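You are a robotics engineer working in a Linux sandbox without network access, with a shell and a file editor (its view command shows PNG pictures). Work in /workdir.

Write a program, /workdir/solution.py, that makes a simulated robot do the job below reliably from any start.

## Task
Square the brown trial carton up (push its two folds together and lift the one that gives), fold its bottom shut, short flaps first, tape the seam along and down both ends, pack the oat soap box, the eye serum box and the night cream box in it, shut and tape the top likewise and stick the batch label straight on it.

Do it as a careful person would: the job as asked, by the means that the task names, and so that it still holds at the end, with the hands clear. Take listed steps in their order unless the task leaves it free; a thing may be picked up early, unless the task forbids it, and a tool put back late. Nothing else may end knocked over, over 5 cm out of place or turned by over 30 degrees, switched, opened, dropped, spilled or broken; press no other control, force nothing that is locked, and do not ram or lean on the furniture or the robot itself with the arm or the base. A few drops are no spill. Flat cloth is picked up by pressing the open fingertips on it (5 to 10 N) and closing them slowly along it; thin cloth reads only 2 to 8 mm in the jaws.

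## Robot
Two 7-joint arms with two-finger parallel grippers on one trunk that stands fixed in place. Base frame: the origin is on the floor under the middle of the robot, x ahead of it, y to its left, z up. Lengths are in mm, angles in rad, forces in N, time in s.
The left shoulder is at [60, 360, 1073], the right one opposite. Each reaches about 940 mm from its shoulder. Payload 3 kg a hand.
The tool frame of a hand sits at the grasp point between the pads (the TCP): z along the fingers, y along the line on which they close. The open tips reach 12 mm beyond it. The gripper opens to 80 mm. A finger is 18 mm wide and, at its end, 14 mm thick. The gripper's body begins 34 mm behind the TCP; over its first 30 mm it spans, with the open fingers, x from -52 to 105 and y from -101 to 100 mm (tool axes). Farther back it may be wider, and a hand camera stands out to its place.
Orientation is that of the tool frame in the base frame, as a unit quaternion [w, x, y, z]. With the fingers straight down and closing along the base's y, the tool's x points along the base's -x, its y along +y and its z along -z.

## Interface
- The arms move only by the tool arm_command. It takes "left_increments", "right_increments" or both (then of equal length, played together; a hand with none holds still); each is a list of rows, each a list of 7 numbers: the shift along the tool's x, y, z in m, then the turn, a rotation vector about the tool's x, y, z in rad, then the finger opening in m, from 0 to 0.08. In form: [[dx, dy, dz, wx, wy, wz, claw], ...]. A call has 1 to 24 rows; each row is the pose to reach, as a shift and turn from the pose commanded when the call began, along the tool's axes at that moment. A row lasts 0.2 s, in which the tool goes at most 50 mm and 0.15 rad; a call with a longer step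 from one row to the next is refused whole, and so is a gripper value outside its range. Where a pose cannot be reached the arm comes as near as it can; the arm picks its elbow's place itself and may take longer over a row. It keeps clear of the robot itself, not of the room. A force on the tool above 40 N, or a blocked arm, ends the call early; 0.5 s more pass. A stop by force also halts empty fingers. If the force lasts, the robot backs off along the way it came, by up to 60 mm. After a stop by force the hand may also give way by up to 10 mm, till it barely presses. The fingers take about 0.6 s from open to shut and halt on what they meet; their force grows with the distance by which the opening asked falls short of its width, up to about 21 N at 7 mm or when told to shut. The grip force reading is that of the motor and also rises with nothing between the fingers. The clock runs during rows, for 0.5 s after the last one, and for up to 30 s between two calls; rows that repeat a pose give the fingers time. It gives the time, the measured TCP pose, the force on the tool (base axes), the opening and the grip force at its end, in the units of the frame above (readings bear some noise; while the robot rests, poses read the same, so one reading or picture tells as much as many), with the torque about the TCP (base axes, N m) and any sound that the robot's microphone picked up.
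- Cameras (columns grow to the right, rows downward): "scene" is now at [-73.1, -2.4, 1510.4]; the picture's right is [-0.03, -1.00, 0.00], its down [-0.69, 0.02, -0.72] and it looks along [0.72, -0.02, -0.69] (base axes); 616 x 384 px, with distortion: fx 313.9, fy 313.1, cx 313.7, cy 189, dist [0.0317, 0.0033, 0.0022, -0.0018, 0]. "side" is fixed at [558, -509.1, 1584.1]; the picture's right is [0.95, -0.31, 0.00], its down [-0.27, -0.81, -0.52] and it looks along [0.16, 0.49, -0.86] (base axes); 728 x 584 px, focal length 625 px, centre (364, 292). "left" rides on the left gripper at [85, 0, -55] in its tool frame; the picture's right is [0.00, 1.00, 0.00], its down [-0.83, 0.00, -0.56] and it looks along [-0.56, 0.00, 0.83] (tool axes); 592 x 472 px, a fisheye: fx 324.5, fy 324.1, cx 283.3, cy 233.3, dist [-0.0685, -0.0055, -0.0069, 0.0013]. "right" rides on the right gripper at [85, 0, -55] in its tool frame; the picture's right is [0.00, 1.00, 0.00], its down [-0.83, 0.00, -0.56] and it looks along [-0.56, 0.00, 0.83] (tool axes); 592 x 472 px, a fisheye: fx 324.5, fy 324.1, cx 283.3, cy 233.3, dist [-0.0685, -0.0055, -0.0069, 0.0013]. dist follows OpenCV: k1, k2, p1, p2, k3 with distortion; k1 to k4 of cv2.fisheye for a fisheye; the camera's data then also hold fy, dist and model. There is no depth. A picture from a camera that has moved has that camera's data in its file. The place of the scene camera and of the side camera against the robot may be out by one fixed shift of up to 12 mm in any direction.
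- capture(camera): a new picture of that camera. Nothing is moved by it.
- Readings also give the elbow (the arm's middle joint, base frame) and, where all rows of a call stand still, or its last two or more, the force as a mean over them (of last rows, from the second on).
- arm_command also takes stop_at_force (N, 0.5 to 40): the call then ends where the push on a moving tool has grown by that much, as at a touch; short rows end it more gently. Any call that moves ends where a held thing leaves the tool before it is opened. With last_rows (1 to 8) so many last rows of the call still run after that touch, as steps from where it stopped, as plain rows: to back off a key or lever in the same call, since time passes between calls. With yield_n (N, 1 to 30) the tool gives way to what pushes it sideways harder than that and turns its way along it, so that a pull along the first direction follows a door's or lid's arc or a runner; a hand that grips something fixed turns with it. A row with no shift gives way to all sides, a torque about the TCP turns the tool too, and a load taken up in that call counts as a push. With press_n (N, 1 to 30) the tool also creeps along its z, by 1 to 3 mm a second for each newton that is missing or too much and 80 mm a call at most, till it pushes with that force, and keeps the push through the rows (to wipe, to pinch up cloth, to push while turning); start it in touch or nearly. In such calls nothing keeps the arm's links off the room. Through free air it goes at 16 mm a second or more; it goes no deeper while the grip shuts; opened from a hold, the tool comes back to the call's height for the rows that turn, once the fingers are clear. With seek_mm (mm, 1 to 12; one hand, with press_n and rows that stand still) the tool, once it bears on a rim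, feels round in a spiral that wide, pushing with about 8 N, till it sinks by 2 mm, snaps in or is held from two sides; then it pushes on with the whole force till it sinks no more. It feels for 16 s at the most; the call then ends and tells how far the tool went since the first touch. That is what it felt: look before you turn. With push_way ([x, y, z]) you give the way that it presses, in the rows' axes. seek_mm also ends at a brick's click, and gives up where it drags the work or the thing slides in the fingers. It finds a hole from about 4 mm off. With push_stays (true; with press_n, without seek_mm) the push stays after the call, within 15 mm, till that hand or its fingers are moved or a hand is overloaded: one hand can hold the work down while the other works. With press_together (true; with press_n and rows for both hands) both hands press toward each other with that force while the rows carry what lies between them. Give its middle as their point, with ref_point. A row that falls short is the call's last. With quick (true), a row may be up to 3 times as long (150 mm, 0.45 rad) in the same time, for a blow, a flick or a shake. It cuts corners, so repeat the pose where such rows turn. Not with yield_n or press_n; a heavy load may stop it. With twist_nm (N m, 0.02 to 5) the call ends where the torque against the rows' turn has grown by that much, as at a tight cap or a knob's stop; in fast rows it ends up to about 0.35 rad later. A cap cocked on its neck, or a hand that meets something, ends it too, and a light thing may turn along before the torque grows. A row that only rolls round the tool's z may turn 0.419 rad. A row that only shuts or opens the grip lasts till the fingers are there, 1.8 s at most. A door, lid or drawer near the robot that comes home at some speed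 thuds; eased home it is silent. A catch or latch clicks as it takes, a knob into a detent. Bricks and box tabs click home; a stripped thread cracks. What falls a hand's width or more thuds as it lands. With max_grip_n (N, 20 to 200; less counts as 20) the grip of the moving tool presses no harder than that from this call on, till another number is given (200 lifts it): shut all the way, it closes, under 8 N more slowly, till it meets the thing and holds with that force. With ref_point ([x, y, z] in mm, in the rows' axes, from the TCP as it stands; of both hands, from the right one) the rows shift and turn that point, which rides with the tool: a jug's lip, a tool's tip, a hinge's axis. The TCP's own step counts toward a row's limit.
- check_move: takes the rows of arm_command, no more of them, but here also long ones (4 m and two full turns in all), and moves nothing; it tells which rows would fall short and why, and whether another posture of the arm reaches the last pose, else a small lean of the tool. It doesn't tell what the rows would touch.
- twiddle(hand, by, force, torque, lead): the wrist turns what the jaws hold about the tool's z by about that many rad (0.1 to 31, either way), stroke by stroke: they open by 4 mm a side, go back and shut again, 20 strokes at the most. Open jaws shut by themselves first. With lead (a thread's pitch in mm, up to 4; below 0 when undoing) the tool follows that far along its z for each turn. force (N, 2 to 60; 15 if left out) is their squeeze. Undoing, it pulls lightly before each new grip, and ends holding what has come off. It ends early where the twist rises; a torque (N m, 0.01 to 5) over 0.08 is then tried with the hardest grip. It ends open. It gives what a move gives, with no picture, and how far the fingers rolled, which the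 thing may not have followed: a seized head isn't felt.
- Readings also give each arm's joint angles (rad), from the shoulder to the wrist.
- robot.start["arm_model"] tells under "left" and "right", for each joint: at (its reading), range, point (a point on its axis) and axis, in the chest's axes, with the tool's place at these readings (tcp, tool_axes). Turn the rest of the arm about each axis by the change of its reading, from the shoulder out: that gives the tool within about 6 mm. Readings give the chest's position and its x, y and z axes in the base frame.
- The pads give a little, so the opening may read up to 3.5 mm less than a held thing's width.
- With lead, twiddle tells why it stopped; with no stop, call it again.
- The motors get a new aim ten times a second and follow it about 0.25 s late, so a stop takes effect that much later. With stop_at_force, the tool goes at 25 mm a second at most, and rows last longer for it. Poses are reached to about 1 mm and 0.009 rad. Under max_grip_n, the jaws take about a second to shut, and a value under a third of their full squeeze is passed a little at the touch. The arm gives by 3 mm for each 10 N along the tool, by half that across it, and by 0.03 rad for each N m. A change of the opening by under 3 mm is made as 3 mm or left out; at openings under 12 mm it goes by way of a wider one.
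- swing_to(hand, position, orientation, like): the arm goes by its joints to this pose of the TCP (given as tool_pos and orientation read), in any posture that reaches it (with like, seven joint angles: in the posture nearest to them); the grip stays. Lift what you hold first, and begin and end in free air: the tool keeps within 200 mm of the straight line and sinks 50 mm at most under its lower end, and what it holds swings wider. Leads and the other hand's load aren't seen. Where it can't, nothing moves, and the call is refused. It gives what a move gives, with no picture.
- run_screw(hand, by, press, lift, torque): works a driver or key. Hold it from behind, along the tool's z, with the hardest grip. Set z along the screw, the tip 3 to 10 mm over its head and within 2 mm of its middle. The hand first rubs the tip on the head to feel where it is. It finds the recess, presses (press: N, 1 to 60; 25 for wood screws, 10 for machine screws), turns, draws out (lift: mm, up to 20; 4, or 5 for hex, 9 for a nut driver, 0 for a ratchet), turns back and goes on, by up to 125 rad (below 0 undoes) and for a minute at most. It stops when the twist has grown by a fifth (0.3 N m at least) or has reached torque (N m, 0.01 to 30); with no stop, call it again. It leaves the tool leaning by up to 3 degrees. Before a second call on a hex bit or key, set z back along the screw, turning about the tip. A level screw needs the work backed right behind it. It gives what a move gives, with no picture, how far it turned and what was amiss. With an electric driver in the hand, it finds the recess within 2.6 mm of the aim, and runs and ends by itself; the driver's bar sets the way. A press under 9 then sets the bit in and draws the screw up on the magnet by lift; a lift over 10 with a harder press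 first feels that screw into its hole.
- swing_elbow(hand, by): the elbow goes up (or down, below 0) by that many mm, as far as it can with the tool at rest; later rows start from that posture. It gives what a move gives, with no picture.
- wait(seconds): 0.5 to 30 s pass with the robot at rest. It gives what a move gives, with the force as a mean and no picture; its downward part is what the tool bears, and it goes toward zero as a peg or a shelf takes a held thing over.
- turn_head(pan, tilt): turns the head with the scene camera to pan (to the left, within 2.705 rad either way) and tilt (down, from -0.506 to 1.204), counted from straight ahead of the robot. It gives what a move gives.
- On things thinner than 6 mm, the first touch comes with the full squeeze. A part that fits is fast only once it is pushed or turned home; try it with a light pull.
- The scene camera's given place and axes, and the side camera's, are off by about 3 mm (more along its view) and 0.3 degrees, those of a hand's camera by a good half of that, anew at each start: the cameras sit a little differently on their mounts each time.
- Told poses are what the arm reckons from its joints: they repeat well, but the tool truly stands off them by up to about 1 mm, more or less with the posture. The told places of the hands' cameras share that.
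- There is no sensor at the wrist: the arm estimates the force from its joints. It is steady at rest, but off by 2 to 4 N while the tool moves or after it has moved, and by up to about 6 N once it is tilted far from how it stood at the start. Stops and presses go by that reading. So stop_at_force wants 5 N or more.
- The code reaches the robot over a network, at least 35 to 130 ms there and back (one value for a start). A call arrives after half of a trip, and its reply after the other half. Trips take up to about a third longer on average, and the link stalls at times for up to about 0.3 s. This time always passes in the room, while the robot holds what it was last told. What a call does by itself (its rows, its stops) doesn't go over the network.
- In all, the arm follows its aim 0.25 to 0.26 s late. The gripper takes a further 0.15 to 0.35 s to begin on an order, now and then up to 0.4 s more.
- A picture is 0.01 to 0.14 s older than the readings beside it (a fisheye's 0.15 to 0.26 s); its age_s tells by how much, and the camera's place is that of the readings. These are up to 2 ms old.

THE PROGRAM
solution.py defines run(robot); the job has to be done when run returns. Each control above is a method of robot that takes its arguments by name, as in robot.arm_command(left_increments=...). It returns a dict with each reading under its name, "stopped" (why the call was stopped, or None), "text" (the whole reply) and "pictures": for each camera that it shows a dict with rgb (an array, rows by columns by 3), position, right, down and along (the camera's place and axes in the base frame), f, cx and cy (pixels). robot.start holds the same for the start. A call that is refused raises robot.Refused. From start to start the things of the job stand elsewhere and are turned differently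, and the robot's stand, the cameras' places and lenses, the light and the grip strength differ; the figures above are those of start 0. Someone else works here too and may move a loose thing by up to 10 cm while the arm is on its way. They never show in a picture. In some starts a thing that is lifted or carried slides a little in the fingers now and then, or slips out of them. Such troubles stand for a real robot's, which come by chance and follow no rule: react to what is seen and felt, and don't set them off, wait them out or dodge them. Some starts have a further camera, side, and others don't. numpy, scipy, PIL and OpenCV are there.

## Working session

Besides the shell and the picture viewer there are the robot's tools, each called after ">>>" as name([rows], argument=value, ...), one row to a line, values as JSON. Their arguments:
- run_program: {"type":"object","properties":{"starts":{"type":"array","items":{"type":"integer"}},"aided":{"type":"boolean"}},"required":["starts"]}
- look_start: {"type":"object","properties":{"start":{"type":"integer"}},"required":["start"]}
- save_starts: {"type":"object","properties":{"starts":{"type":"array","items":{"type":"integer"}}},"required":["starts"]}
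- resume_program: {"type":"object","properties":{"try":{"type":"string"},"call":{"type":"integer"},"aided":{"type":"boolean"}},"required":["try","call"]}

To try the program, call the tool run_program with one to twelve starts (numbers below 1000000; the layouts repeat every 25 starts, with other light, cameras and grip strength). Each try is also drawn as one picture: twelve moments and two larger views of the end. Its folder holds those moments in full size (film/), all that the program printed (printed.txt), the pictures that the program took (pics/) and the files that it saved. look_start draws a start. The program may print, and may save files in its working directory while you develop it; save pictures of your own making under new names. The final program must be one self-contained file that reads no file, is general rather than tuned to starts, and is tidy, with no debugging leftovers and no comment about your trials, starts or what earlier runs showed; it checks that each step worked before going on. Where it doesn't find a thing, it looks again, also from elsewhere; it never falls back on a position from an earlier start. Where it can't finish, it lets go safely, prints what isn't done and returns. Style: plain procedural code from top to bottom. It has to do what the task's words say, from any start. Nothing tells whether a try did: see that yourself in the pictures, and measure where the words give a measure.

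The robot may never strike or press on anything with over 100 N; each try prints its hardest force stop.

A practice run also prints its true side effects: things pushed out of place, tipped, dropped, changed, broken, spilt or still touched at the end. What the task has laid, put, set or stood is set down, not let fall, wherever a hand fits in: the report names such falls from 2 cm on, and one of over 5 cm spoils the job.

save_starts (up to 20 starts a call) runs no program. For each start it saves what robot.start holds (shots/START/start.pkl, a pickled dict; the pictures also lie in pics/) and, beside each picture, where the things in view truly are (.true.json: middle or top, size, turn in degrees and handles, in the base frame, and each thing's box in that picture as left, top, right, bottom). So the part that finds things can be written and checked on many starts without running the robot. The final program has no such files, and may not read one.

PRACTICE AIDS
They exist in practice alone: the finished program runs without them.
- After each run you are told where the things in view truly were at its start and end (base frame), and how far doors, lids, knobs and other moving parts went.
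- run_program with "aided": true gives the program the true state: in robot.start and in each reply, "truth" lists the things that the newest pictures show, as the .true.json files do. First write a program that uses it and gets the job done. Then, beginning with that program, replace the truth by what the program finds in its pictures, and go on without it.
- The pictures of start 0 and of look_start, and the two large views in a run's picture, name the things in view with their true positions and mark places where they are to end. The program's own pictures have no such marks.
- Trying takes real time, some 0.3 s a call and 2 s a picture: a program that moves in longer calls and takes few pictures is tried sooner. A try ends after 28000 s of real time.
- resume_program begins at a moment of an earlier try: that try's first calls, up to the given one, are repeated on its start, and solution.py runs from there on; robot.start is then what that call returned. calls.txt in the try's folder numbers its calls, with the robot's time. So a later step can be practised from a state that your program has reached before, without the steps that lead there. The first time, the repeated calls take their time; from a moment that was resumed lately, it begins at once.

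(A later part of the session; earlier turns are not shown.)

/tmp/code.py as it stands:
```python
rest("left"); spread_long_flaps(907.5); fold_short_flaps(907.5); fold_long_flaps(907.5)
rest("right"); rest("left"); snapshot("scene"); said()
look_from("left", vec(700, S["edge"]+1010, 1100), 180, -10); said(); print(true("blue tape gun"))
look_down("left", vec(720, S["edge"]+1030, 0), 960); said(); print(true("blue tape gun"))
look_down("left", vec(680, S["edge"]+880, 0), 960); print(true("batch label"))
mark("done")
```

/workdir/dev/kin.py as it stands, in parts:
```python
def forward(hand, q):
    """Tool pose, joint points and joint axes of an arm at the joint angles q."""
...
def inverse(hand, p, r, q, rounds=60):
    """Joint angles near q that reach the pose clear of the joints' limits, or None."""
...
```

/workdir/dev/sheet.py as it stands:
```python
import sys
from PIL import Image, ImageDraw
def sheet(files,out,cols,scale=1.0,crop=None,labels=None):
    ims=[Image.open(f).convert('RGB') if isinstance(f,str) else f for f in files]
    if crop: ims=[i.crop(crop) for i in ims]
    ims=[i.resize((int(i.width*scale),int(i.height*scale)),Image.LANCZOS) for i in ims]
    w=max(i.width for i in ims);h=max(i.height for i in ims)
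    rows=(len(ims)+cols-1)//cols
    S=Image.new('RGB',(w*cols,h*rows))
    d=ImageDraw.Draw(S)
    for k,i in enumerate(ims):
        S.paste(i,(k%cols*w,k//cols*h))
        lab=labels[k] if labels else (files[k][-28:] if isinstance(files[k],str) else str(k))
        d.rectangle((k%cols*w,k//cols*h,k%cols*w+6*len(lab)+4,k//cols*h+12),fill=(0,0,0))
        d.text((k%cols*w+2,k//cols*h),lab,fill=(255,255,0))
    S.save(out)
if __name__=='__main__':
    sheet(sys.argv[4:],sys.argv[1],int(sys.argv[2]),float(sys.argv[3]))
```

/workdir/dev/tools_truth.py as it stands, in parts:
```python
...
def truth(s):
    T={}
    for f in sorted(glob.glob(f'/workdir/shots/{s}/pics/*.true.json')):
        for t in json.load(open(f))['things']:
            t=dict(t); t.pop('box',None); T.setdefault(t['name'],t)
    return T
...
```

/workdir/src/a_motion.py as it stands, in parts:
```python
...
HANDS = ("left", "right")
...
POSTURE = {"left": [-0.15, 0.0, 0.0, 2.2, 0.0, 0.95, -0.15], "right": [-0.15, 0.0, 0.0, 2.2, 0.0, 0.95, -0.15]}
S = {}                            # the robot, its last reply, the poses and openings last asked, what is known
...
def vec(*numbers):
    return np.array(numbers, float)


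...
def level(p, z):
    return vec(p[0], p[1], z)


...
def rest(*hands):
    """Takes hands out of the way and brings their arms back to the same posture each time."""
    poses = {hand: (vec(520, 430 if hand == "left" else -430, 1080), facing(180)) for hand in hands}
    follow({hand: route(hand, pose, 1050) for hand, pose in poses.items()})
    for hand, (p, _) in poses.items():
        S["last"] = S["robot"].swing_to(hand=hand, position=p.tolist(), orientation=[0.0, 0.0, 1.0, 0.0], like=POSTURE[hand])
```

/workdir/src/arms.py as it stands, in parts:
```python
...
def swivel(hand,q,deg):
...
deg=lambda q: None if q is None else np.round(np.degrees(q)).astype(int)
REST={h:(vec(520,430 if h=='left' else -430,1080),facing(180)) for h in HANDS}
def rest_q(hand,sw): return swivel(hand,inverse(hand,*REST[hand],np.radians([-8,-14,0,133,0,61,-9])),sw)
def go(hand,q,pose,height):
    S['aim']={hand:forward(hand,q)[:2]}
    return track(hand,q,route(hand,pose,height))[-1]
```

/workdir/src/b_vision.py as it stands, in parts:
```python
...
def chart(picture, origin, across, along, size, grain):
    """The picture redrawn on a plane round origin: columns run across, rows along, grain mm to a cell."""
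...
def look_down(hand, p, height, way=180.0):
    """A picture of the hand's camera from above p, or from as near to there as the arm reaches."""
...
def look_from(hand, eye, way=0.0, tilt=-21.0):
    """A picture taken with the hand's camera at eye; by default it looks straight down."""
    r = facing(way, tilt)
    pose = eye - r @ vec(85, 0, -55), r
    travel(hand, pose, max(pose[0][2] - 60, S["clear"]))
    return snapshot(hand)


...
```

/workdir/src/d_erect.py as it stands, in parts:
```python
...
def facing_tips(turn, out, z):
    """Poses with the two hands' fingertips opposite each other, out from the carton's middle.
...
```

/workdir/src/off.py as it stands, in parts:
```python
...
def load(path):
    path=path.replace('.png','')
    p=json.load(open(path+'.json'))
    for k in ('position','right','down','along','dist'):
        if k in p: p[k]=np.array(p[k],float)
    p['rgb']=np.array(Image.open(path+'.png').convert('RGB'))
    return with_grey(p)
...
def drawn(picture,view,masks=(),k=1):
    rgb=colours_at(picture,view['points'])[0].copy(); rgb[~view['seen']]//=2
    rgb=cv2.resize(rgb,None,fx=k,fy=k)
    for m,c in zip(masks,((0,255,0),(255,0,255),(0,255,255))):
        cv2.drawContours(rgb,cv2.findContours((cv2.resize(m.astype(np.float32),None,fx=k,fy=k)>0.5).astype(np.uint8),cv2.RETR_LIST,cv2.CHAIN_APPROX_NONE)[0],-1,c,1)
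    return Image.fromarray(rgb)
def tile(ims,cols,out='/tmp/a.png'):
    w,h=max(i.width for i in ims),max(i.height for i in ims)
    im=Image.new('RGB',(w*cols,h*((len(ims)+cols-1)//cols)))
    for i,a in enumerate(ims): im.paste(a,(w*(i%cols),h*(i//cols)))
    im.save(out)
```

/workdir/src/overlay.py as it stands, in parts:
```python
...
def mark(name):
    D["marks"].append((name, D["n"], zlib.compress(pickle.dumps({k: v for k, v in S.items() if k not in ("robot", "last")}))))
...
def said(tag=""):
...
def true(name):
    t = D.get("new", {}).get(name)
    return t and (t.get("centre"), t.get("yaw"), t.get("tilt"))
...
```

```bash
cd /workdir/src; cat > /tmp/t2.py <<'E'
exec(open('/workdir/src/arms.py').read())
S['carton']=(vec(704,-22,0),45)
hinge=907.5
first=facing_tips(90, 100, hinge + 110)
for k,h in enumerate(HANDS):
    r=inverse(h,*REST[h],[-1.89, 0.83, 1.97, 2.27, -0.77, 1.36, 0.45]); b=go(h,r,first[k],hinge+140)
    print(h,'rest',deg(r),np.round(r,2).tolist(),round(swivel(h,r,None)),'back',deg(b),round(swivel(h,b,None)))
    q0=rest_q(h,0)
    print([forward(h,q0+(r-q0)*t)[0].round() for t in np.linspace(0,1,5)])
E
python3 /tmp/t2.py
python3 - <<'E'
import re
p='/workdir/src/a_motion.py'; t=open(p).read()
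t=re.sub(r'POSTURE = .*','POSTURE = [-1.9, 0.83, 1.97, 2.27, -0.77, 1.36, 0.45]      # joint angles of an arm at rest, its elbow out',t)
t=t.replace('like=POSTURE[hand])','like=POSTURE)')
open(p,'w').write(t)
E
./mk.py dev "$(cat /tmp/code.py)" 043 spread_long_flaps
```

```text
left rest [-108   48  113  130  -44   78   26] [-1.89, 0.83, 1.97, 2.27, -0.77, 1.36, 0.45] 51 back [-24  47  73  91 -45  80   9] 46
[array([ 520.,  430., 1080.]), array([498., 428., 961.]), array([477., 402., 900.]), array([495., 382., 937.]), array([ 520.,  430., 1080.])]
right rest [-108   48  113  130  -44   78   26] [-1.89, 0.83, 1.97, 2.27, -0.77, 1.36, 0.45] 51 back [-12  66  76  57 -65  92 -93] 65
[array([ 520., -430., 1080.]), array([ 498., -428.,  961.]), array([ 477., -402.,  900.]), array([ 495., -382.,  937.]), array([ 520., -430., 1080.])]
resume 043_start20 call 144
```

>>> resume_program(try="043_start20", call=144, aided=true)

```text
start 20: the program ran to its end; ended at 356 s after 33 calls; force stops 0; side effects: none; picture: runs/046_start20/film.png
truly, at the start (base frame, mm): brown trial carton middle [655.0, 301.0, 732.0], turned -81.0 degrees; oat soap box middle [682.0, -10.0, 745.0], turned -157.0 degrees; brown trial carton inside top [611.0, 294.0, 808.0], turned -81.0 degrees; eye serum box middle [864.0, -2.0, 747.0], turned -134.0 degrees; night cream box middle [713.0, -260.0, 750.0], turned -39.0 degrees; batch label middle [652.0, 507.0, 805.0], turned -88.0 degrees; brown trial carton left bottom flap middle [565.0, 323.0, 738.0], turned to 0.0 degrees (shut 90.0, open 0.0); brown trial carton front bottom flap middle [567.0, 288.0, 732.0], turned to 0.0 degrees (shut 90.0, open 0.0); brown trial carton left wall middle [649.0, 336.0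, 738.0], turned to 2.0 degrees (shut 90.0, open 0.0); label feeder middle [678.0, 508.0, 767.0], turned -88.0 degrees; brown trial carton left top flap middle [733.0, 348.0, 738.0], turned to 0.0 degrees (shut 90.0, open 0.0); brown trial carton back bottom flap middle [589.0, 139.0, 741.0], turned to 0.0 degrees (shut 90.0, open 0.0); brown trial carton front top flap middle [742.0, 314.0, 732.0], turned to 0.0 degrees (shut 90.0, open 0.0); brown trial carton back wall middle [677.0, 153.0, 741.0], turned to 178.0 degrees (shut 90.0, open 0.0); brown trial carton back top flap middle [765.0, 166.0, 741.0], turned to 0.0 degrees (shut 90.0, open 0.0)
truly, at the end (base frame, mm): brown trial carton middle [653.0, 36.0, 856.0], turned -135.0 degrees; oat soap box middle [694.0, -304.0, 745.0], turned -180.0 degrees; brown trial carton inside top [708.0, -18.0, 901.0], turned -135.0 degrees; eye serum box middle [905.0, -302.0, 747.0], turned -179.0 degrees; night cream box middle [608.0, -303.0, 750.0], turned -90.0 degrees; batch label middle [652.0, 507.0, 805.0], turned -88.0 degrees; blue tape gun middle [764.0, 669.0, 759.0], turned 10.0 degrees; label feeder middle [678.0, 508.0, 767.0], turned -88.0 degrees; brown trial carton right wall middle [628.0, -98.0, 856.0], turned to 89.3 degrees (shut 90.0, open 0.0); brown trial carton right bottom flap middle [655.0, -71.0, 905.0], turned to 87.0 degrees (shut 90.0, open 0.0)
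truly, parts that move: brown trial carton left bottom flap turns from 90 (shut) to 0 (open) degrees: 0 at the start, 0 to 148.7 on the way, 87 at the end; brown trial carton front bottom flap turns from 90 (shut) to 0 (open) degrees: 0 at the start, -74.3 to 79.5 on the way, 43.7 at the end; brown trial carton left wall turns from 90 (shut) to 0 (open) degrees: 2 at the start, 2 to 90.5 on the way, 89.3 at the end; brown trial carton left top flap turns from 90 (shut) to 0 (open) degrees: 0 at the start, 0 to 0 on the way, 0 at the end; brown trial carton back bottom flap turns from 90 (shut) to 0 (open) degrees: 0 at the start, -73.5 to 80.7 on the way, 44.4 at the end; brown trial carton front top flap turns from 90 (shut) to 0 (open) degrees: 0 at the start, -0.4 to 1.4 on the way, 1.3 at the end; brown trial carton back wall turns from 90 (shut) to 0 (open) degrees: 178 at the start, 89.5 to 178 on the way, 90.7 at the end; brown trial carton back top flap turns from 90 (shut) to 0 (open) degrees: 0 at the start, 0 to 1.3 on the way, 0.3 at the end

END @177 t=356.3 real=98
```

```bash
cd /workdir; sed 's/| inside.*//' runs/046*/log.txt; cat runs/046*/joints.txt | cut -c1-220; ls runs/046*/pics | tail -30
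```

```text
> spread_long_flaps @146 t=285
    T spread @155 bb=-39 bt=1 bw=90 fb=-40 ft=-0 lb=0 lt=0 lw=90 rb=-0 rw=90 | mid [704.5 -23.  856. ] az 45.5 | C [650.0, 31.0, 856.0] y-135 t90 
> fold_short_flaps @155 t=310
    [deep] @160 l [766.3  38.8 887.6] e[-1.7 -3.   3.5] F[-4.9 -4.8  5.8] g0.0
    [deep] @160 r [646.9 -79.4 888.3] e[1.5 2.3 4.2] F[5.8 4.2 3.5] g0.0
    T  @161 bb=-50 bw=90 fb=-51 ft=0 lb=149 lt=0 lw=90 rb=148 rt=-0 rw=90 | mid [707.  -20.5 856. ] az 45.5 | C [651.0, 33.0, 856.0] y-134 t90 
    T shorts @163 bb=-39 bw=90 fb=-40 ft=0 lb=86 lt=0 lw=90 rb=86 rt=-0 rw=90 | mid [707.5 -19.5 856. ] az 45.4 | C [653.0, 35.0, 856.0] y-135 t90 
> fold_long_flaps @163 t=327
    [long] @168 l [673.4  12.2 927.1] e[ 1.2 -2.1  6.3] F[ 4.3 -1.9  9. ] g0.0
    [long] @168 r [738.9 -50.8 926.6] e[-2.3  3.4  5.8] F[-2.1  1.5 12.9] g0.0
    T  @169 bb=81 bt=0 bw=90 fb=80 ft=1 lb=89 lw=90 rb=89 rt=-0 rw=90 | mid [706.5 -17.5 856. ] az 45.4 | C [652.0, 37.0, 856.0] y-135 t90 
    T longs @171 bb=44 bt=0 bw=91 fb=44 ft=1 lb=87 lw=89 rb=87 rt=-0 rw=89 | mid [707.  -18.5 856. ] az 45.2 | C [653.0, 36.0, 856.0] y-135 t90 
    T  @176 rb=87 rw=89 | C [653.0, 36.0, 856.0] y-135 t90 
   !! 177 ['left hand out of reach, approached as far as the arm can: row 13 (row 13: the arm is stretched; short by 19.0 mm and 0.017 rad)']
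DEV EXC 177     ~~~~~~^^^^^^^^^^^^^^^^^^^^^^^^^^^^^^^^^^^^^^^^^^^^^^
  File "solution.py", line 201, in follow
    need(why is None, f"a move was stopped ({why})")
    ~~~~^^^^^^^^^^^^^^^^^^^^^^^^^^^^^^^^^^^^^^^^^^^^
  File "solution.py", line 146, in need
    raise RuntimeError(trouble)
RuntimeError: a move was stopped (out of reach)

END @177 t=356.3 real=98
145 arm_command [ 520.   429.7 1080.7] [  99   36 -117  131   34   71  -35] [ 107  193 1350] | [ 644.9  -20.6 1218.3] [  32   10    0   89  -13   63 -143] [ 175 -286 1369]
146 swing_to [ 520.   429.8 1079.8] [-108   48  113  130  -44   78   26] [  67  585 1309] | [ 644.9  -20.7 1218.3] [  32   10    0   89  -13   63 -143] [ 175 -286 1369]
147 arm_command [ 519.9  430.  1079.8] [-108   48  113  130  -44   78   26] [  67  585 1309] | [ 542.  -357.6 1104.3] [ 14 -15 -12 131  -4  60 -29] [  60 -378 1399]
148 arm_command [ 520.   429.8 1079.8] [-108   48  113  130  -44   78   26] [  67  585 1309] | [ 520.2 -430.9 1079.2] [  6 -15 -14 133  -4  61  -6] [  58 -381 1399]
149 swing_to [ 519.9  429.9 1079.8] [-108   48  113  130  -44   78   26] [  67  585 1309] | [ 520.2 -430.5 1079.9] [-108   47  113  130  -44   78   25] [  66 -583 1311]
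150 arm_command [ 635.9   49.2 1030.3] [-25  47  73  91 -46  81   9] [ 319  391 1269] | [ 776.5  -89.3 1030.3] [-11  65  73  55 -64  91 -94] [ 366 -337 1185]
151 arm_command [663.   22.4 975.2] [-26  52  70  97 -54  61  14] [ 334  406 1245] | [749.5 -62.6 975.1] [-14  72  78  58 -59  90 -92] [ 377 -353 1153]
152 arm_command [621.9  63.3 934.6] [-23  52  67  95 -49  77  11] [ 337  394 1243] | [ 791.4 -104.2  936. ] [-13  69  69  63 -71  81 -90] [ 376 -356 1156]
153 wait [622.   63.3 934.3] [-23  52  67  95 -49  78  11] [ 337  393 1243] | [ 791.6 -104.   935.3] [-13  69  68  63 -71  81 -90] [ 376 -357 1156]
154 arm_command [ 629.5   56.7 1030.4] [-24  47  73  90 -44  84   9] [ 317  390 1272] | [ 783.8  -96.9 1029.8] [-11  65  73  55 -67  91 -94] [ 366 -338 1184]
156 arm_command [ 797.3   71.6 1019.3] [ -2  65  64  48 -67  89 -94] [ 363  296 1176] | [ 615.2 -111.7 1019.8] [-32  48  77  95 -47  89   8] [ 313 -422 1270]
157 arm_command [796.   69.9 966.1] [ -5  68  65  54 -69  84 -91] [ 371  310 1159] | [ 616.8 -110.5  965.7] [-31  52  74  98 -50  84  10] [ 325 -428 1251]
158 arm_command [756.3  29.5 921.1] [ -7  73  69  56 -59  83 -91] [ 378  320 1136] | [657.1 -69.9 921.3] [-31  57  71 101 -61  63  13] [ 341 -438 1221]
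159 arm_command [766.2  38.7 887.6] [ -7  75  67  58 -64  79 -90] [ 380  324 1126] | [646.9 -79.4 888.3] [-29  59  68 100 -60  66  13] [ 347 -432 1210]
160 wait [766.3  38.8 887.6] [ -7  75  67  58 -64  79 -90] [ 380  324 1126] | [646.9 -79.4 888.3] [-29  59  68 100 -60  66  13] [ 347 -432 1210]
162 arm_command [ 756.8   30.8 1019.7] [ -2  68  70  44 -55  94 -95] [ 365  291 1166] | [ 656.   -70.6 1020.5] [-34  52  79  98 -53  71  10] [ 319 -437 1256]
164 arm_command [ 601.8   84.2 1010. ] [-28  45  74  96 -43  86  10] [ 310  403 1278] | [ 811.2 -124.6 1009.7] [-10  66  69  54 -70  88 -96] [ 369 -337 1175]
165 arm_command [599.8  85.4 951.5] [-27  48  69 100 -46  80  11] [ 322  406 1262] | [ 812.3 -124.9  952.3] [-12  70  69  58 -74  83 -93] [ 376 -349 1155]
166 arm_command [663.7  22.3 963. ] [-25  53  69  97 -56  60  14] [ 337  405 1241] | [749.5 -63.1 963.5] [-14  72  77  59 -58  88 -92] [ 377 -356 1151]
167 arm_command [673.6  11.9 927.6] [-23  56  65  96 -59  54  16] [ 348  398 1222] | [739.2 -51.1 927.4] [-15  76  77  63 -59  86 -91] [ 381 -362 1133]
168 wait [673.4  12.2 927.1] [-23  56  65  96 -59  54  16] [ 348  399 1222] | [738.9 -50.8 926.6] [-15  76  77  63 -59  85 -91] [ 381 -362 1133]
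170 arm_command [ 635.4   49.5 1050.7] [-25  46  74  89 -44  83   9] [ 315  389 1275] | [ 776.6  -89.9 1050.1] [ -9  65  74  52 -64  94 -96] [ 364 -328 1188]
172 arm_command [ 635.8   50.  1050.2] [-24  46  74  89 -44  83   8] [ 315  389 1275] | [ 519.7 -430.3 1080.4] [-109   46  114  130  -43   77   25] [  64 -579 1315]
173 swing_to [ 636.   50. 1050.] [-25  46  74  89 -44  83   8] [ 315  389 1275] | [ 519.9 -430.1 1080.4] [-109   47  113  130  -44   77   25] [  65 -582 1313]
174 arm_command [ 519.7  430.1 1080.1] [-109   47  113  130  -43   77   25] [  64  581 1313] | [ 520.3 -429.6 1080.4] [-109   47  113  130  -44   77   25] [  65 -582 1313]
175 swing_to [ 519.7  430.1 1080.3] [-109   47  113  130  -44   77   25] [  65  583 1311] | [ 520.2 -429.9 1080.4] [-109   47  113  130  -44   77   25] [  65 -582 1313]
177 arm_command [ 760.   632.3 1033.7] [-33  68  57  24 -54 107 -13] [ 358  469 1150] | [ 520.1 -430.1 1080.4] [-109   47  113  130  -44   77   25] [  65 -582 1313]
179_right.json
179_right.png
192_side.json
192_side.png
199_side.json
199_side.png
201_side.json
201_side.png
207_side.json
207_side.png
210_side.json
210_side.png
215_scene.json
215_scene.png
```

```bash
cd /workdir; python3 dev/sheet.py /tmp/a.png 2 1 runs/046*/pics/215_scene.png runs/046*/pics/210_side.png; cat dev/e4.py dev/e5.py dev/e6.py dev/e7.py; grep -n "def gun\|def roller\|ROLLER" -A8 dev/devlib.py | head -80
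```

```text
def run(robot):
    begin(robot)
    S["claw"].update(left=50, right=50)
    c, u = vec(709, 8.5, 809), unit([-22, 222, 0])
    off = np.cross(u, UP) * -20 + [0, 0, 40]
    m = c + off
    both([clasp(m + [0, 0, 10], u, -35, 135), clasp(m, u, -35, 135)], step=20); show("by")
    both([clasp(m, u, -35, 109.5)], step=5); show("squeeze")
    goal = vec(700 + 40, 0, 730 + 125.5 + 20)
    path = [clasp(m + [0, 0, 20], u, -35, 109.5)]
    for t in np.linspace(0, 1, 10)[1:]:
        p = m + (goal - m) * t; p[2] += 20 + 55 * np.sin(np.pi * t)
        path.append(clasp(p, unit(u + (vec(0, 1, 0) - u) * t), -35 + 90 * t, 109.5))
    both(path, step=12, turn=0.08); show("turned"); capture("side"); ang(); print(joints("left"), joints("right"))
    both([clasp(goal, vec(0, 1, 0), 55, 109.5)], step=6); show("down"); capture("side"); ang()
    both([clasp(goal, vec(0, 1, 0), 55, 140)], step=8); both([clasp(goal + [0, 0, 100], vec(0, 1, 0), 0, 200)]); print(tube()); ang()
def run(robot):
    begin(robot)
    S["claw"].update(left=0, right=0)
    c, s = tube(); C = c * [1, 1, 0]; m = np.cross(UP, s); H = 907.5; h = 903.5
    at = lambda a, b, z: C + s * a + m * b + UP * z
    mid = unit(s + m)
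    both([pair(C, s, 70, H + 100, -8, 8), pair(C, mid, 130, H + 100, 0, 0), pair(C, m, 150, H + 90, 10, -12)])
    both([pair(C, m, 152, H + 32, 10, -12)], step=15); show("out")
    both([pair(C, m, 100, H + 45, 15, 0), pair(C, m, 58, H + 42, 25, 5)], step=10); show("in"); capture("side"); ang()
    both([pair(C, m, 48, H + 25, 30, 8), pair(C, m, 46, H + 6, 30, 8)], step=8); show("down"); capture("side"); ang(); pause(3)
    both([pair(C, m, 50, H + 70, 30, 8), pair(C, m, 100, H + 130, 25, -5)]); capture("side"); ang("rel")
    move("left", [650, 420, 1080], down(0))
    c, s = tube(); C = c * [1, 1, 0]; m = np.cross(UP, s)
    hold = lambda z: tip(at(-80, 0, H + z), facing(-s, 0))
    follow({"right": [hold(130), hold(60)]}, claws={"right": 40})
    follow({"right": [hold(-2)]}, step=8); show("hold", ["right"]); capture("side"); ang()
    g, yaw = gunpose(); print(g, yaw)
    u, v = rotz(yaw) @ vec(1, 0, 0), rotz(yaw) @ vec(0, 1, 0)
    p = g - 47 * u - 18 * v
    move("left", [p[0], p[1], 950], down(yaw), claw=50); move("left", [p[0], p[1], 775], step=15); grip("left", 0)
    shift("left", v * 40, step=6); grip("left", 40); move("left", [*(p + v * 40)[:2], 742.6], step=5); grip("left", 0); show("gun", ["left"])
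    shift("left", [0, 0, 200], step=20); gunpose(); tru("gun"); show()
def run(robot):
    begin(robot)
    S["claw"].update(left=0, right=0)
    c, s = tube(); C = c * [1, 1, 0]; m = np.cross(UP, s); H = 907.5; h = 903.5
    at = lambda a, b, z: C + s * a + m * b + UP * z
    mid = unit(s + m)
    both([pair(C, s, 70, H + 100, -8, 8), pair(C, mid, 130, H + 100, 0, 0), pair(C, m, 150, H + 90, -10, -10)])
    both([pair(C, m, 152, H + 32, -10, -10)], step=15); show("out")
    both([pair(C, m, 100, H + 45, 0, 0), pair(C, m, 58, H + 42, 10, 10)], step=10); show("in"); capture("side"); ang()
    both([pair(C, m, 48, H + 25, 12, 12), pair(C, m, 46, H + 1, 12, 12)], step=8); show("down"); capture("side"); ang(); pause(3)
    both([pair(C, m, 50, H + 70, 12, 12), pair(C, m, 100, H + 130, 10, -5)]); capture("side"); ang("rel")
    move("left", [650, 420, 1080], down(0))
    c, s = tube(); C = c * [1, 1, 0]; m = np.cross(UP, s)
    hold = lambda z: tip(at(-80, 0, H + z), facing(-s, 0))
    follow({"right": [hold(130), hold(60)]}, claws={"right": 70})
    follow({"right": [hold(0)]}, step=8); show("hold", ["right"]); capture("side"); ang()
    g, yaw = gunpose(); print(g, yaw)
    u, v = rotz(yaw) @ vec(1, 0, 0), rotz(yaw) @ vec(0, 1, 0)
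    p = g - 47 * u - 18 * v
    move("left", [p[0], p[1], 950], down(yaw), claw=50); move("left", [p[0], p[1], 775], step=15); grip("left", 0)
    shift("left", v * 40, step=6); grip("left", 40); move("left", [*(p + v * 40)[:2], 742.6], step=5); grip("left", 0); show("gun", ["left"])
    shift("left", [0, 0, 200], step=20); gunpose(); tru("gun"); show()
def run(robot):
    begin(robot)
    S["claw"].update(right=70)
    C = vec(722, -8, 0); s = rotz(46) @ vec(1, 0, 0); m = np.cross(UP, s); H = 907.5
    c, s = tube(); C = c * [1, 1, 0]; m = np.cross(UP, s); print(C, s)
    at = lambda a, b, z: C + s * a + m * b + UP * z
    for k in range(2):
        shift("right", [0, 0, -4.5]); show("hold", ["right"]); capture("side"); ang()
    g, yaw = vec(764, 469, 759), 10
    u, v = rotz(yaw) @ vec(1, 0, 0), rotz(yaw) @ vec(0, 1, 0)
    p = g - 47 * u - 18 * v
    move("left", [p[0], p[1], 950], down(yaw), claw=50); move("left", [p[0], p[1], 775], step=15); grip("left", 0)
    shift("left", v * 68, step=6); grip("left", 40); move("left", [*(p + v * 68)[:2], 742.6], step=5); grip("left", 0); show("gun", ["left"])
    shift("left", [0, 0, 250], step=20); show()
    P, R = gun_at(at(60, 120, H + 120), s, 45)
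    print(move("left", [650, 400, 1150])); print(move("left", P, R)); show()
    follow({"left": [gun_at(at(20, 0, H + 60), s, 45)]}, step=20); show(); capture("side"); capture("right"); capture("left"); capture("scene")
    print(follow({"left": [gun_at(at(20, 0, H + 25), s, 45)]}, step=10))
    print(follow({"left": [gun_at(at(20, 0, H + 5), s, 45)]}, stop_at_force=6)); show("touch"); print(roller() - C)
    z = roller()[2] - 3
    for a in (22, 50, 80, 105):
        follow({"left": [gun_at(at(a, 0, z), s, 45)]}, step=8); show(a, ["left"]); print(roller() - C)
        capture("side"); ang()
    capture("left"); capture("right")
51:def gunpose():
52-    capture("left"); T = tru()
53-    if "blue tape gun" not in T:
54-        capture("side"); capture("scene"); T = tru()
55-    t = T["blue tape gun"]
56-    return np.array(t["centre"]), t["yaw"]
57:ROLLER = vec(-188.5, -32.5, -16.4)
58:def gun_at(p, s, gamma):
59-    """Tool pose with the roller's middle at p, travel direction s, gun leaning by gamma toward s."""
60-    s = unit(s); g = np.radians(gamma)
61-    R = axes(np.cross(s, UP), s * np.sin(g) + UP * np.cos(g))
62:    return np.asarray(p, float) - R @ ROLLER, R
63:def roller():
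64:    p, R = measured("left"); return p + R @ ROLLER
65-def parts():
66-    for cam in ("side", "scene"):
67-        capture(cam); T = tru()
68-    return {n.replace("brown trial carton", "").strip(): t for n, t in T.items()}
69-def tube():
70-    P = parts(); a, b = np.array(P["left wall"]["centre"]), np.array(P["right wall"]["centre"])
71-    return (a + b) / 2, unit((a - b) * [1, 1, 0])
72-def clasp(middle, axis, roll, half):
--
105:def gun_down(p=vec(709, 511, 0)):
106-    move("left", [650, 400, 1150]); move("left", [p[0], p[1], 950], down(10)); move("left", [p[0], p[1], 770], step=20)
107-    move("left", [p[0], p[1], 747], step=5); grip("left", 50); shift("left", [0, 0, 250], step=20)
108-def peek(hand, eye, target, top=UP):
109-    p, r = camera_pose(np.asarray(eye, float), target, top); move(hand, p, r); pause(0.5); return capture(hand)
```

View /tmp/a.png

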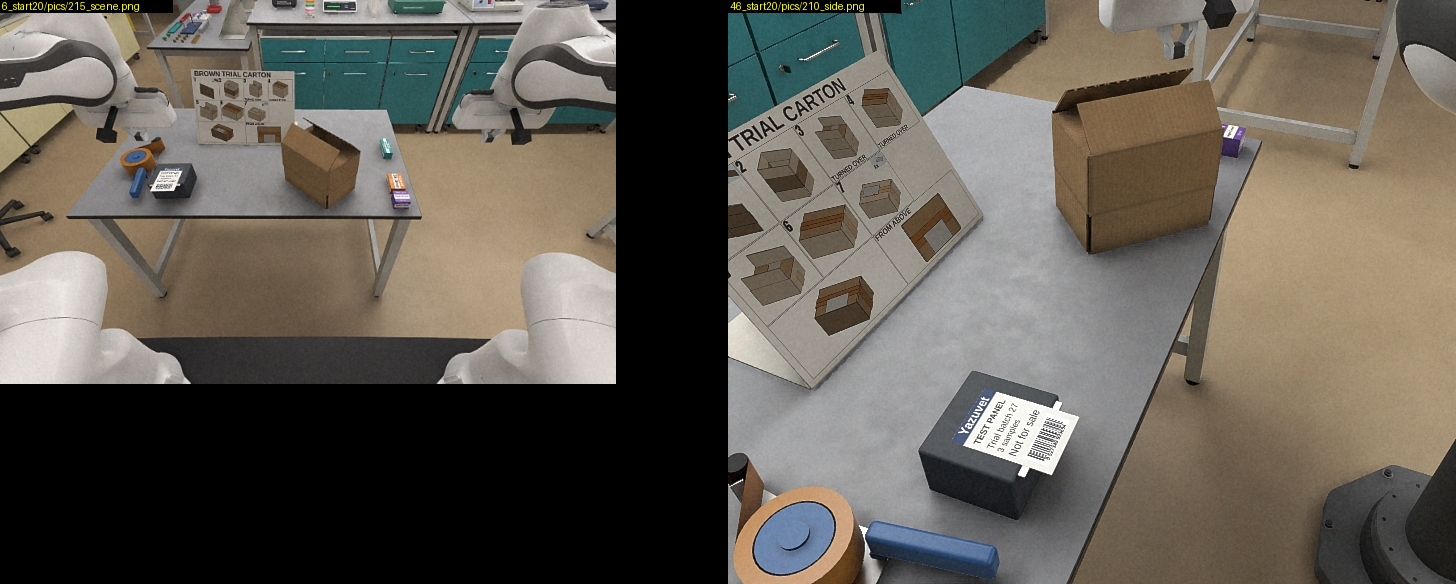

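```bash
cd /workdir/src; cat > /tmp/code.py <<'E'
rest("left")
look_down("left", vec(720, S["edge"]+1030, 0), 1000); said(); print(true("blue tape gun"))
look_down("left", vec(700, S["edge"]+1010, 0), 930); said(); print(true("blue tape gun"))
look_down("left", vec(700, S["edge"]+1010, 0), 930, 10); said(); print(true("blue tape gun"))
look_down("left", vec(680, S["edge"]+880, 0), 980); print(true("batch label"))
look_from("left", vec(650, S["edge"]+870, 1050)); print(true("batch label"))
rest("left")
look_from("left", vec(705, -20, 1300)); said()
rest("left")
mark("done")
E
python3 - <<'E'
import pickle,glob
side,marks,tr=pickle.load(open(glob.glob('/workdir/runs/046*/**/state.pkl',recursive=True)[0],'rb'))
print([(m[0],m[1]) for m in marks])
E
./mk.py dev "$(cat /tmp/code.py)" 046 end
```

```text
[('spread_long_flaps', 146), ('fold_short_flaps', 155), ('fold_long_flaps', 163), ('end', 177)]
resume 046_start20 call 177
```

>>> resume_program(try="046_start20", call=177, aided=true)

```text
start 20: the program ran to its end; ended at 421 s after 30 calls; force stops 0; side effects: none; picture: runs/047_start20/film.png
truly, at the start (base frame, mm): brown trial carton middle [655.0, 301.0, 732.0], turned -81.0 degrees; oat soap box middle [682.0, -10.0, 745.0], turned -157.0 degrees; brown trial carton inside top [611.0, 294.0, 808.0], turned -81.0 degrees; eye serum box middle [864.0, -2.0, 747.0], turned -134.0 degrees; night cream box middle [713.0, -260.0, 750.0], turned -39.0 degrees; batch label middle [652.0, 507.0, 805.0], turned -88.0 degrees; brown trial carton left bottom flap middle [565.0, 323.0, 738.0], turned to 0.0 degrees (shut 90.0, open 0.0); brown trial carton front bottom flap middle [567.0, 288.0, 732.0], turned to 0.0 degrees (shut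 90.0, open 0.0); brown trial carton left wall middle [649.0, 336.0, 738.0], turned to 2.0 degrees (shut 90.0, open 0.0); label feeder middle [678.0, 508.0, 767.0], turned -88.0 degrees; brown trial carton left top flap middle [733.0, 348.0, 738.0], turned to 0.0 degrees (shut 90.0, open 0.0); brown trial carton back bottom flap middle [589.0, 139.0, 741.0], turned to 0.0 degrees (shut 90.0, open 0.0); brown trial carton front top flap middle [742.0, 314.0, 732.0], turned to 0.0 degrees (shut 90.0, open 0.0); brown trial carton back wall middle [677.0, 153.0, 741.0], turned to 178.0 degrees (shut 90.0, open 0.0); brown trial carton back top flap middle [765.0, 166.0, 741.0], turned to 0.0 degrees (shut 90.0, open 0.0)
truly, at the end (base frame, mm): brown trial carton middle [653.0, 36.0, 856.0], turned -135.0 degrees; oat soap box middle [694.0, -304.0, 745.0], turned -180.0 degrees; brown trial carton inside top [708.0, -18.0, 901.0], turned -135.0 degrees; eye serum box middle [905.0, -302.0, 747.0], turned -179.0 degrees; night cream box middle [608.0, -303.0, 750.0], turned -90.0 degrees; batch label middle [652.0, 507.0, 805.0], turned -88.0 degrees; label feeder middle [678.0, 508.0, 767.0], turned -88.0 degrees; brown trial carton right wall middle [628.0, -98.0, 856.0], turned to 89.3 degrees (shut 90.0, open 0.0); brown trial carton right bottom flap middle [655.0, -71.0, 905.0], turned to 87.0 degrees (shut 90.0, open 0.0)
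truly, parts that move: brown trial carton left bottom flap turns from 90 (shut) to 0 (open) degrees: 0 at the start, 0 to 148.7 on the way, 87 at the end; brown trial carton front bottom flap turns from 90 (shut) to 0 (open) degrees: 0 at the start, -74.3 to 79.5 on the way, 43.7 at the end; brown trial carton left wall turns from 90 (shut) to 0 (open) degrees: 2 at the start, 2 to 90.5 on the way, 89.3 at the end; brown trial carton left top flap turns from 90 (shut) to 0 (open) degrees: 0 at the start, 0 to 0 on the way, 0 at the end; brown trial carton back bottom flap turns from 90 (shut) to 0 (open) degrees: 0 at the start, -73.5 to 80.7 on the way, 44.4 at the end; brown trial carton front top flap turns from 90 (shut) to 0 (open) degrees: 0 at the start, -0.4 to 1.4 on the way, 1.3 at the end; brown trial carton back wall turns from 90 (shut) to 0 (open) degrees: 178 at the start, 89.5 to 178 on the way, 90.7 at the end; brown trial carton back top flap turns from 90 (shut) to 0 (open) degrees: 0 at the start, 0 to 1.3 on the way, 0.3 at the end
    T  @204 bb=44 bw=91 fb=44 lb=87 lw=89 rb=87 rw=89 | mid [707.  -18.5 856. ] az 45.2 | C [653.0, 36.0, 856.0] y-135 t90 | inside [708.0, -18.0, 901.0] y-135 tNone
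END @207 t=421.0 real=66
```

```bash
cd /workdir; sed 's/| inside.*//' runs/047*/log.txt; ls runs/047*/pics | tail -14; python3 dev/sheet.py /tmp/a.png 3 1 $(ls runs/047*/pics/*_left.png | sort -t/ -k4 -n | tail -6)
```

```text
    T  @182 rb=87 rw=89 | C [653.0, 36.0, 856.0] y-135 t90 
([764.0, 669.0, 759.0], 10.0, 0)
    T  @185 rb=87 rw=89 | C [653.0, 36.0, 856.0] y-135 t90 
([764.0, 669.0, 759.0], 10.0, 0)
    T  @189 rb=87 rw=89 | C [653.0, 36.0, 856.0] y-135 t90 
([764.0, 669.0, 759.0], 10.0, 0)
([652.0, 507.0, 805.0], -88.0, 0)
([652.0, 507.0, 805.0], -88.0, 0)
    T  @204 bb=44 bw=91 fb=44 lb=87 lw=89 rb=87 rw=89 | mid [707.  -18.5 856. ] az 45.2 | C [653.0, 36.0, 856.0] y-135 t90 
END @207 t=421.0 real=66
223_left.json
223_left.png
226_left.json
226_left.png
230_left.json
230_left.png
235_left.json
235_left.png
239_left.json
239_left.png
247_left.json
247_left.png
```

View /tmp/a.png

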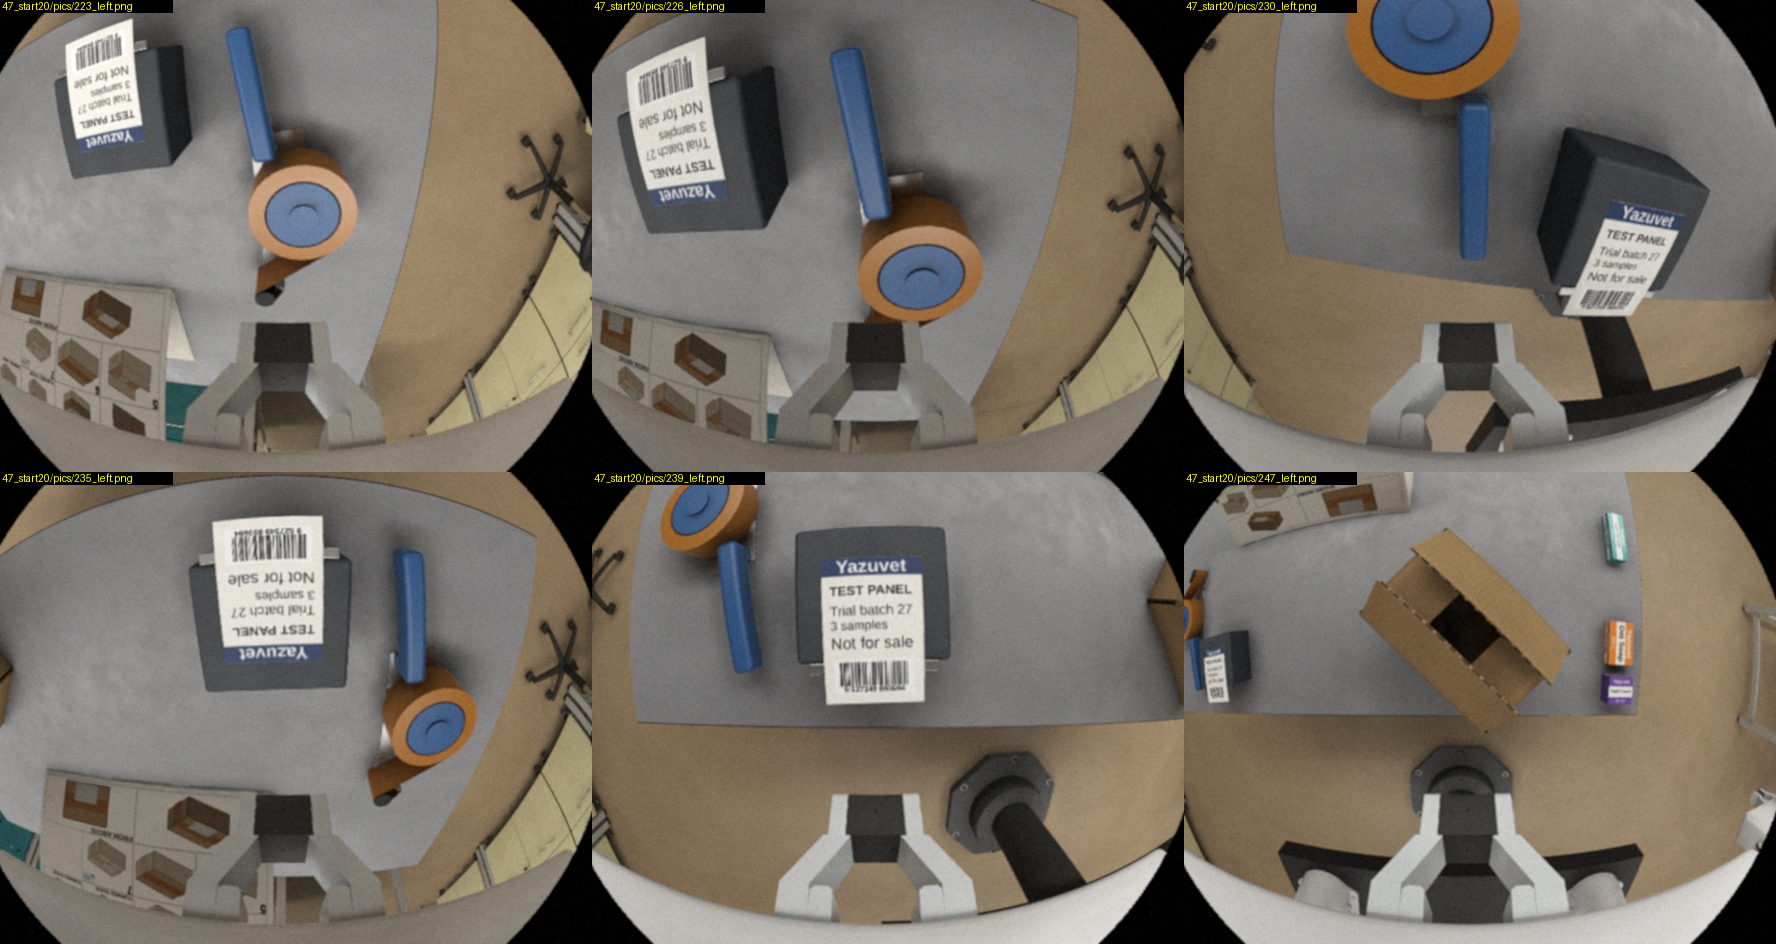

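```bash
cd /workdir/src; cat ../dev/tools_truth.py; ls ../shots | tr '\n' ' '; ls ../shots/3 ../shots/3/pics; cat > /tmp/t3.py <<'E'
exec(open('/workdir/src/off.py').read())
ims=[]
for s in range(25):
    T=truth(s)
    f=glob.glob(f'/workdir/shots/{s}/pics/*scene.png')[0]
    p=load(f)
    c=vec(*T['batch label']['centre']); fd=T.get('label feeder',{})
    v=chart(p,level(c,790)+vec(60,60,0),X,Y,(170,170),1.4)
    ims.append(drawn(p,v))
    print(s,T['batch label']['centre'],T['batch label']['yaw'],fd.get('centre'),T.get('blue tape gun',{}).get('centre'),T.get('blue tape gun',{}).get('yaw'))
tile(ims,7)
E
python3 /tmp/t3.py
```

```text
import json,glob,sys
def truth(s):
    T={}
    for f in sorted(glob.glob(f'/workdir/shots/{s}/pics/*.true.json')):
        for t in json.load(open(f))['things']:
            t=dict(t); t.pop('box',None); T.setdefault(t['name'],t)
    return T
if __name__=='__main__':
    for k,v in sorted(truth(sys.argv[1]).items()): print(v)
0 1 10 11 12 13 14 15 16 17 18 19 2 20 21 22 23 24 25 26 27 28 29 3 4 5 6 7 8 9 ../shots/3:
pics
start.pkl

../shots/3/pics:
000_left.json
000_left.png
000_left.true.json
000_right.json
000_right.png
000_right.true.json
000_scene.json
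000_scene.png
000_scene.true.json
000_side.json
000_side.png
000_side.true.json
0 [675.0, 315.0, 805.0] -90.0 [701.0, 315.0, 767.0] [764.0, 469.0, 759.0] 10.0
1 [651.0, 448.0, 805.0] -82.0 [677.0, 451.0, 767.0] None None
2 [675.0, 315.0, 805.0] -90.0 [701.0, 315.0, 767.0] None None
3 [725.0, 349.0, 805.0] -87.0 [751.0, 350.0, 767.0] None None
4 [696.0, 505.0, 805.0] -94.0 [722.0, 503.0, 767.0] None None
5 [678.0, 304.0, 805.0] -94.0 [704.0, 302.0, 767.0] [764.0, 469.0, 759.0] 10.0
6 [710.0, 342.0, 805.0] -87.0 [736.0, 343.0, 767.0] None None
7 [713.0, 453.0, 805.0] -94.0 [739.0, 451.0, 767.0] None None
8 [675.0, 365.0, 805.0] -90.0 [701.0, 365.0, 767.0] None None
9 [720.0, 308.0, 805.0] -101.0 [745.0, 303.0, 767.0] [814.0, 469.0, 759.0] 10.0
10 [675.0, 465.0, 805.0] -90.0 [701.0, 465.0, 767.0] [764.0, 619.0, 759.0] 10.0
11 [675.0, 515.0, 805.0] -90.0 [701.0, 515.0, 767.0] [764.0, 669.0, 759.0] 10.0
12 [757.0, 457.0, 805.0] -93.0 [783.0, 456.0, 767.0] None None
13 [747.0, 501.0, 805.0] -80.0 [772.0, 505.0, 767.0] None None
14 [713.0, 311.0, 805.0] -93.0 [739.0, 310.0, 767.0] None None
15 [675.0, 315.0, 805.0] -90.0 [701.0, 315.0, 767.0] [764.0, 469.0, 759.0] 10.0
16 [675.0, 365.0, 805.0] -90.0 [701.0, 365.0, 767.0] [764.0, 519.0, 759.0] 10.0
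17 [685.0, 405.0, 805.0] -96.0 [711.0, 403.0, 767.0] None None
18 [675.0, 465.0, 805.0] -90.0 [701.0, 465.0, 767.0] None None
19 [679.0, 500.0, 805.0] -89.0 [705.0, 500.0, 767.0] [764.0, 669.0, 759.0] 10.0
20 [652.0, 507.0, 805.0] -88.0 [678.0, 508.0, 767.0] None None
21 [675.0, 315.0, 805.0] -90.0 [701.0, 315.0, 767.0] None None
22 [759.0, 347.0, 805.0] -81.0 [785.0, 351.0, 767.0] None None
23 [638.0, 360.0, 805.0] -89.0 [664.0, 361.0, 767.0] [764.0, 519.0, 759.0] 10.0
24 [665.0, 403.0, 805.0] -101.0 [690.0, 398.0, 767.0] None None
```

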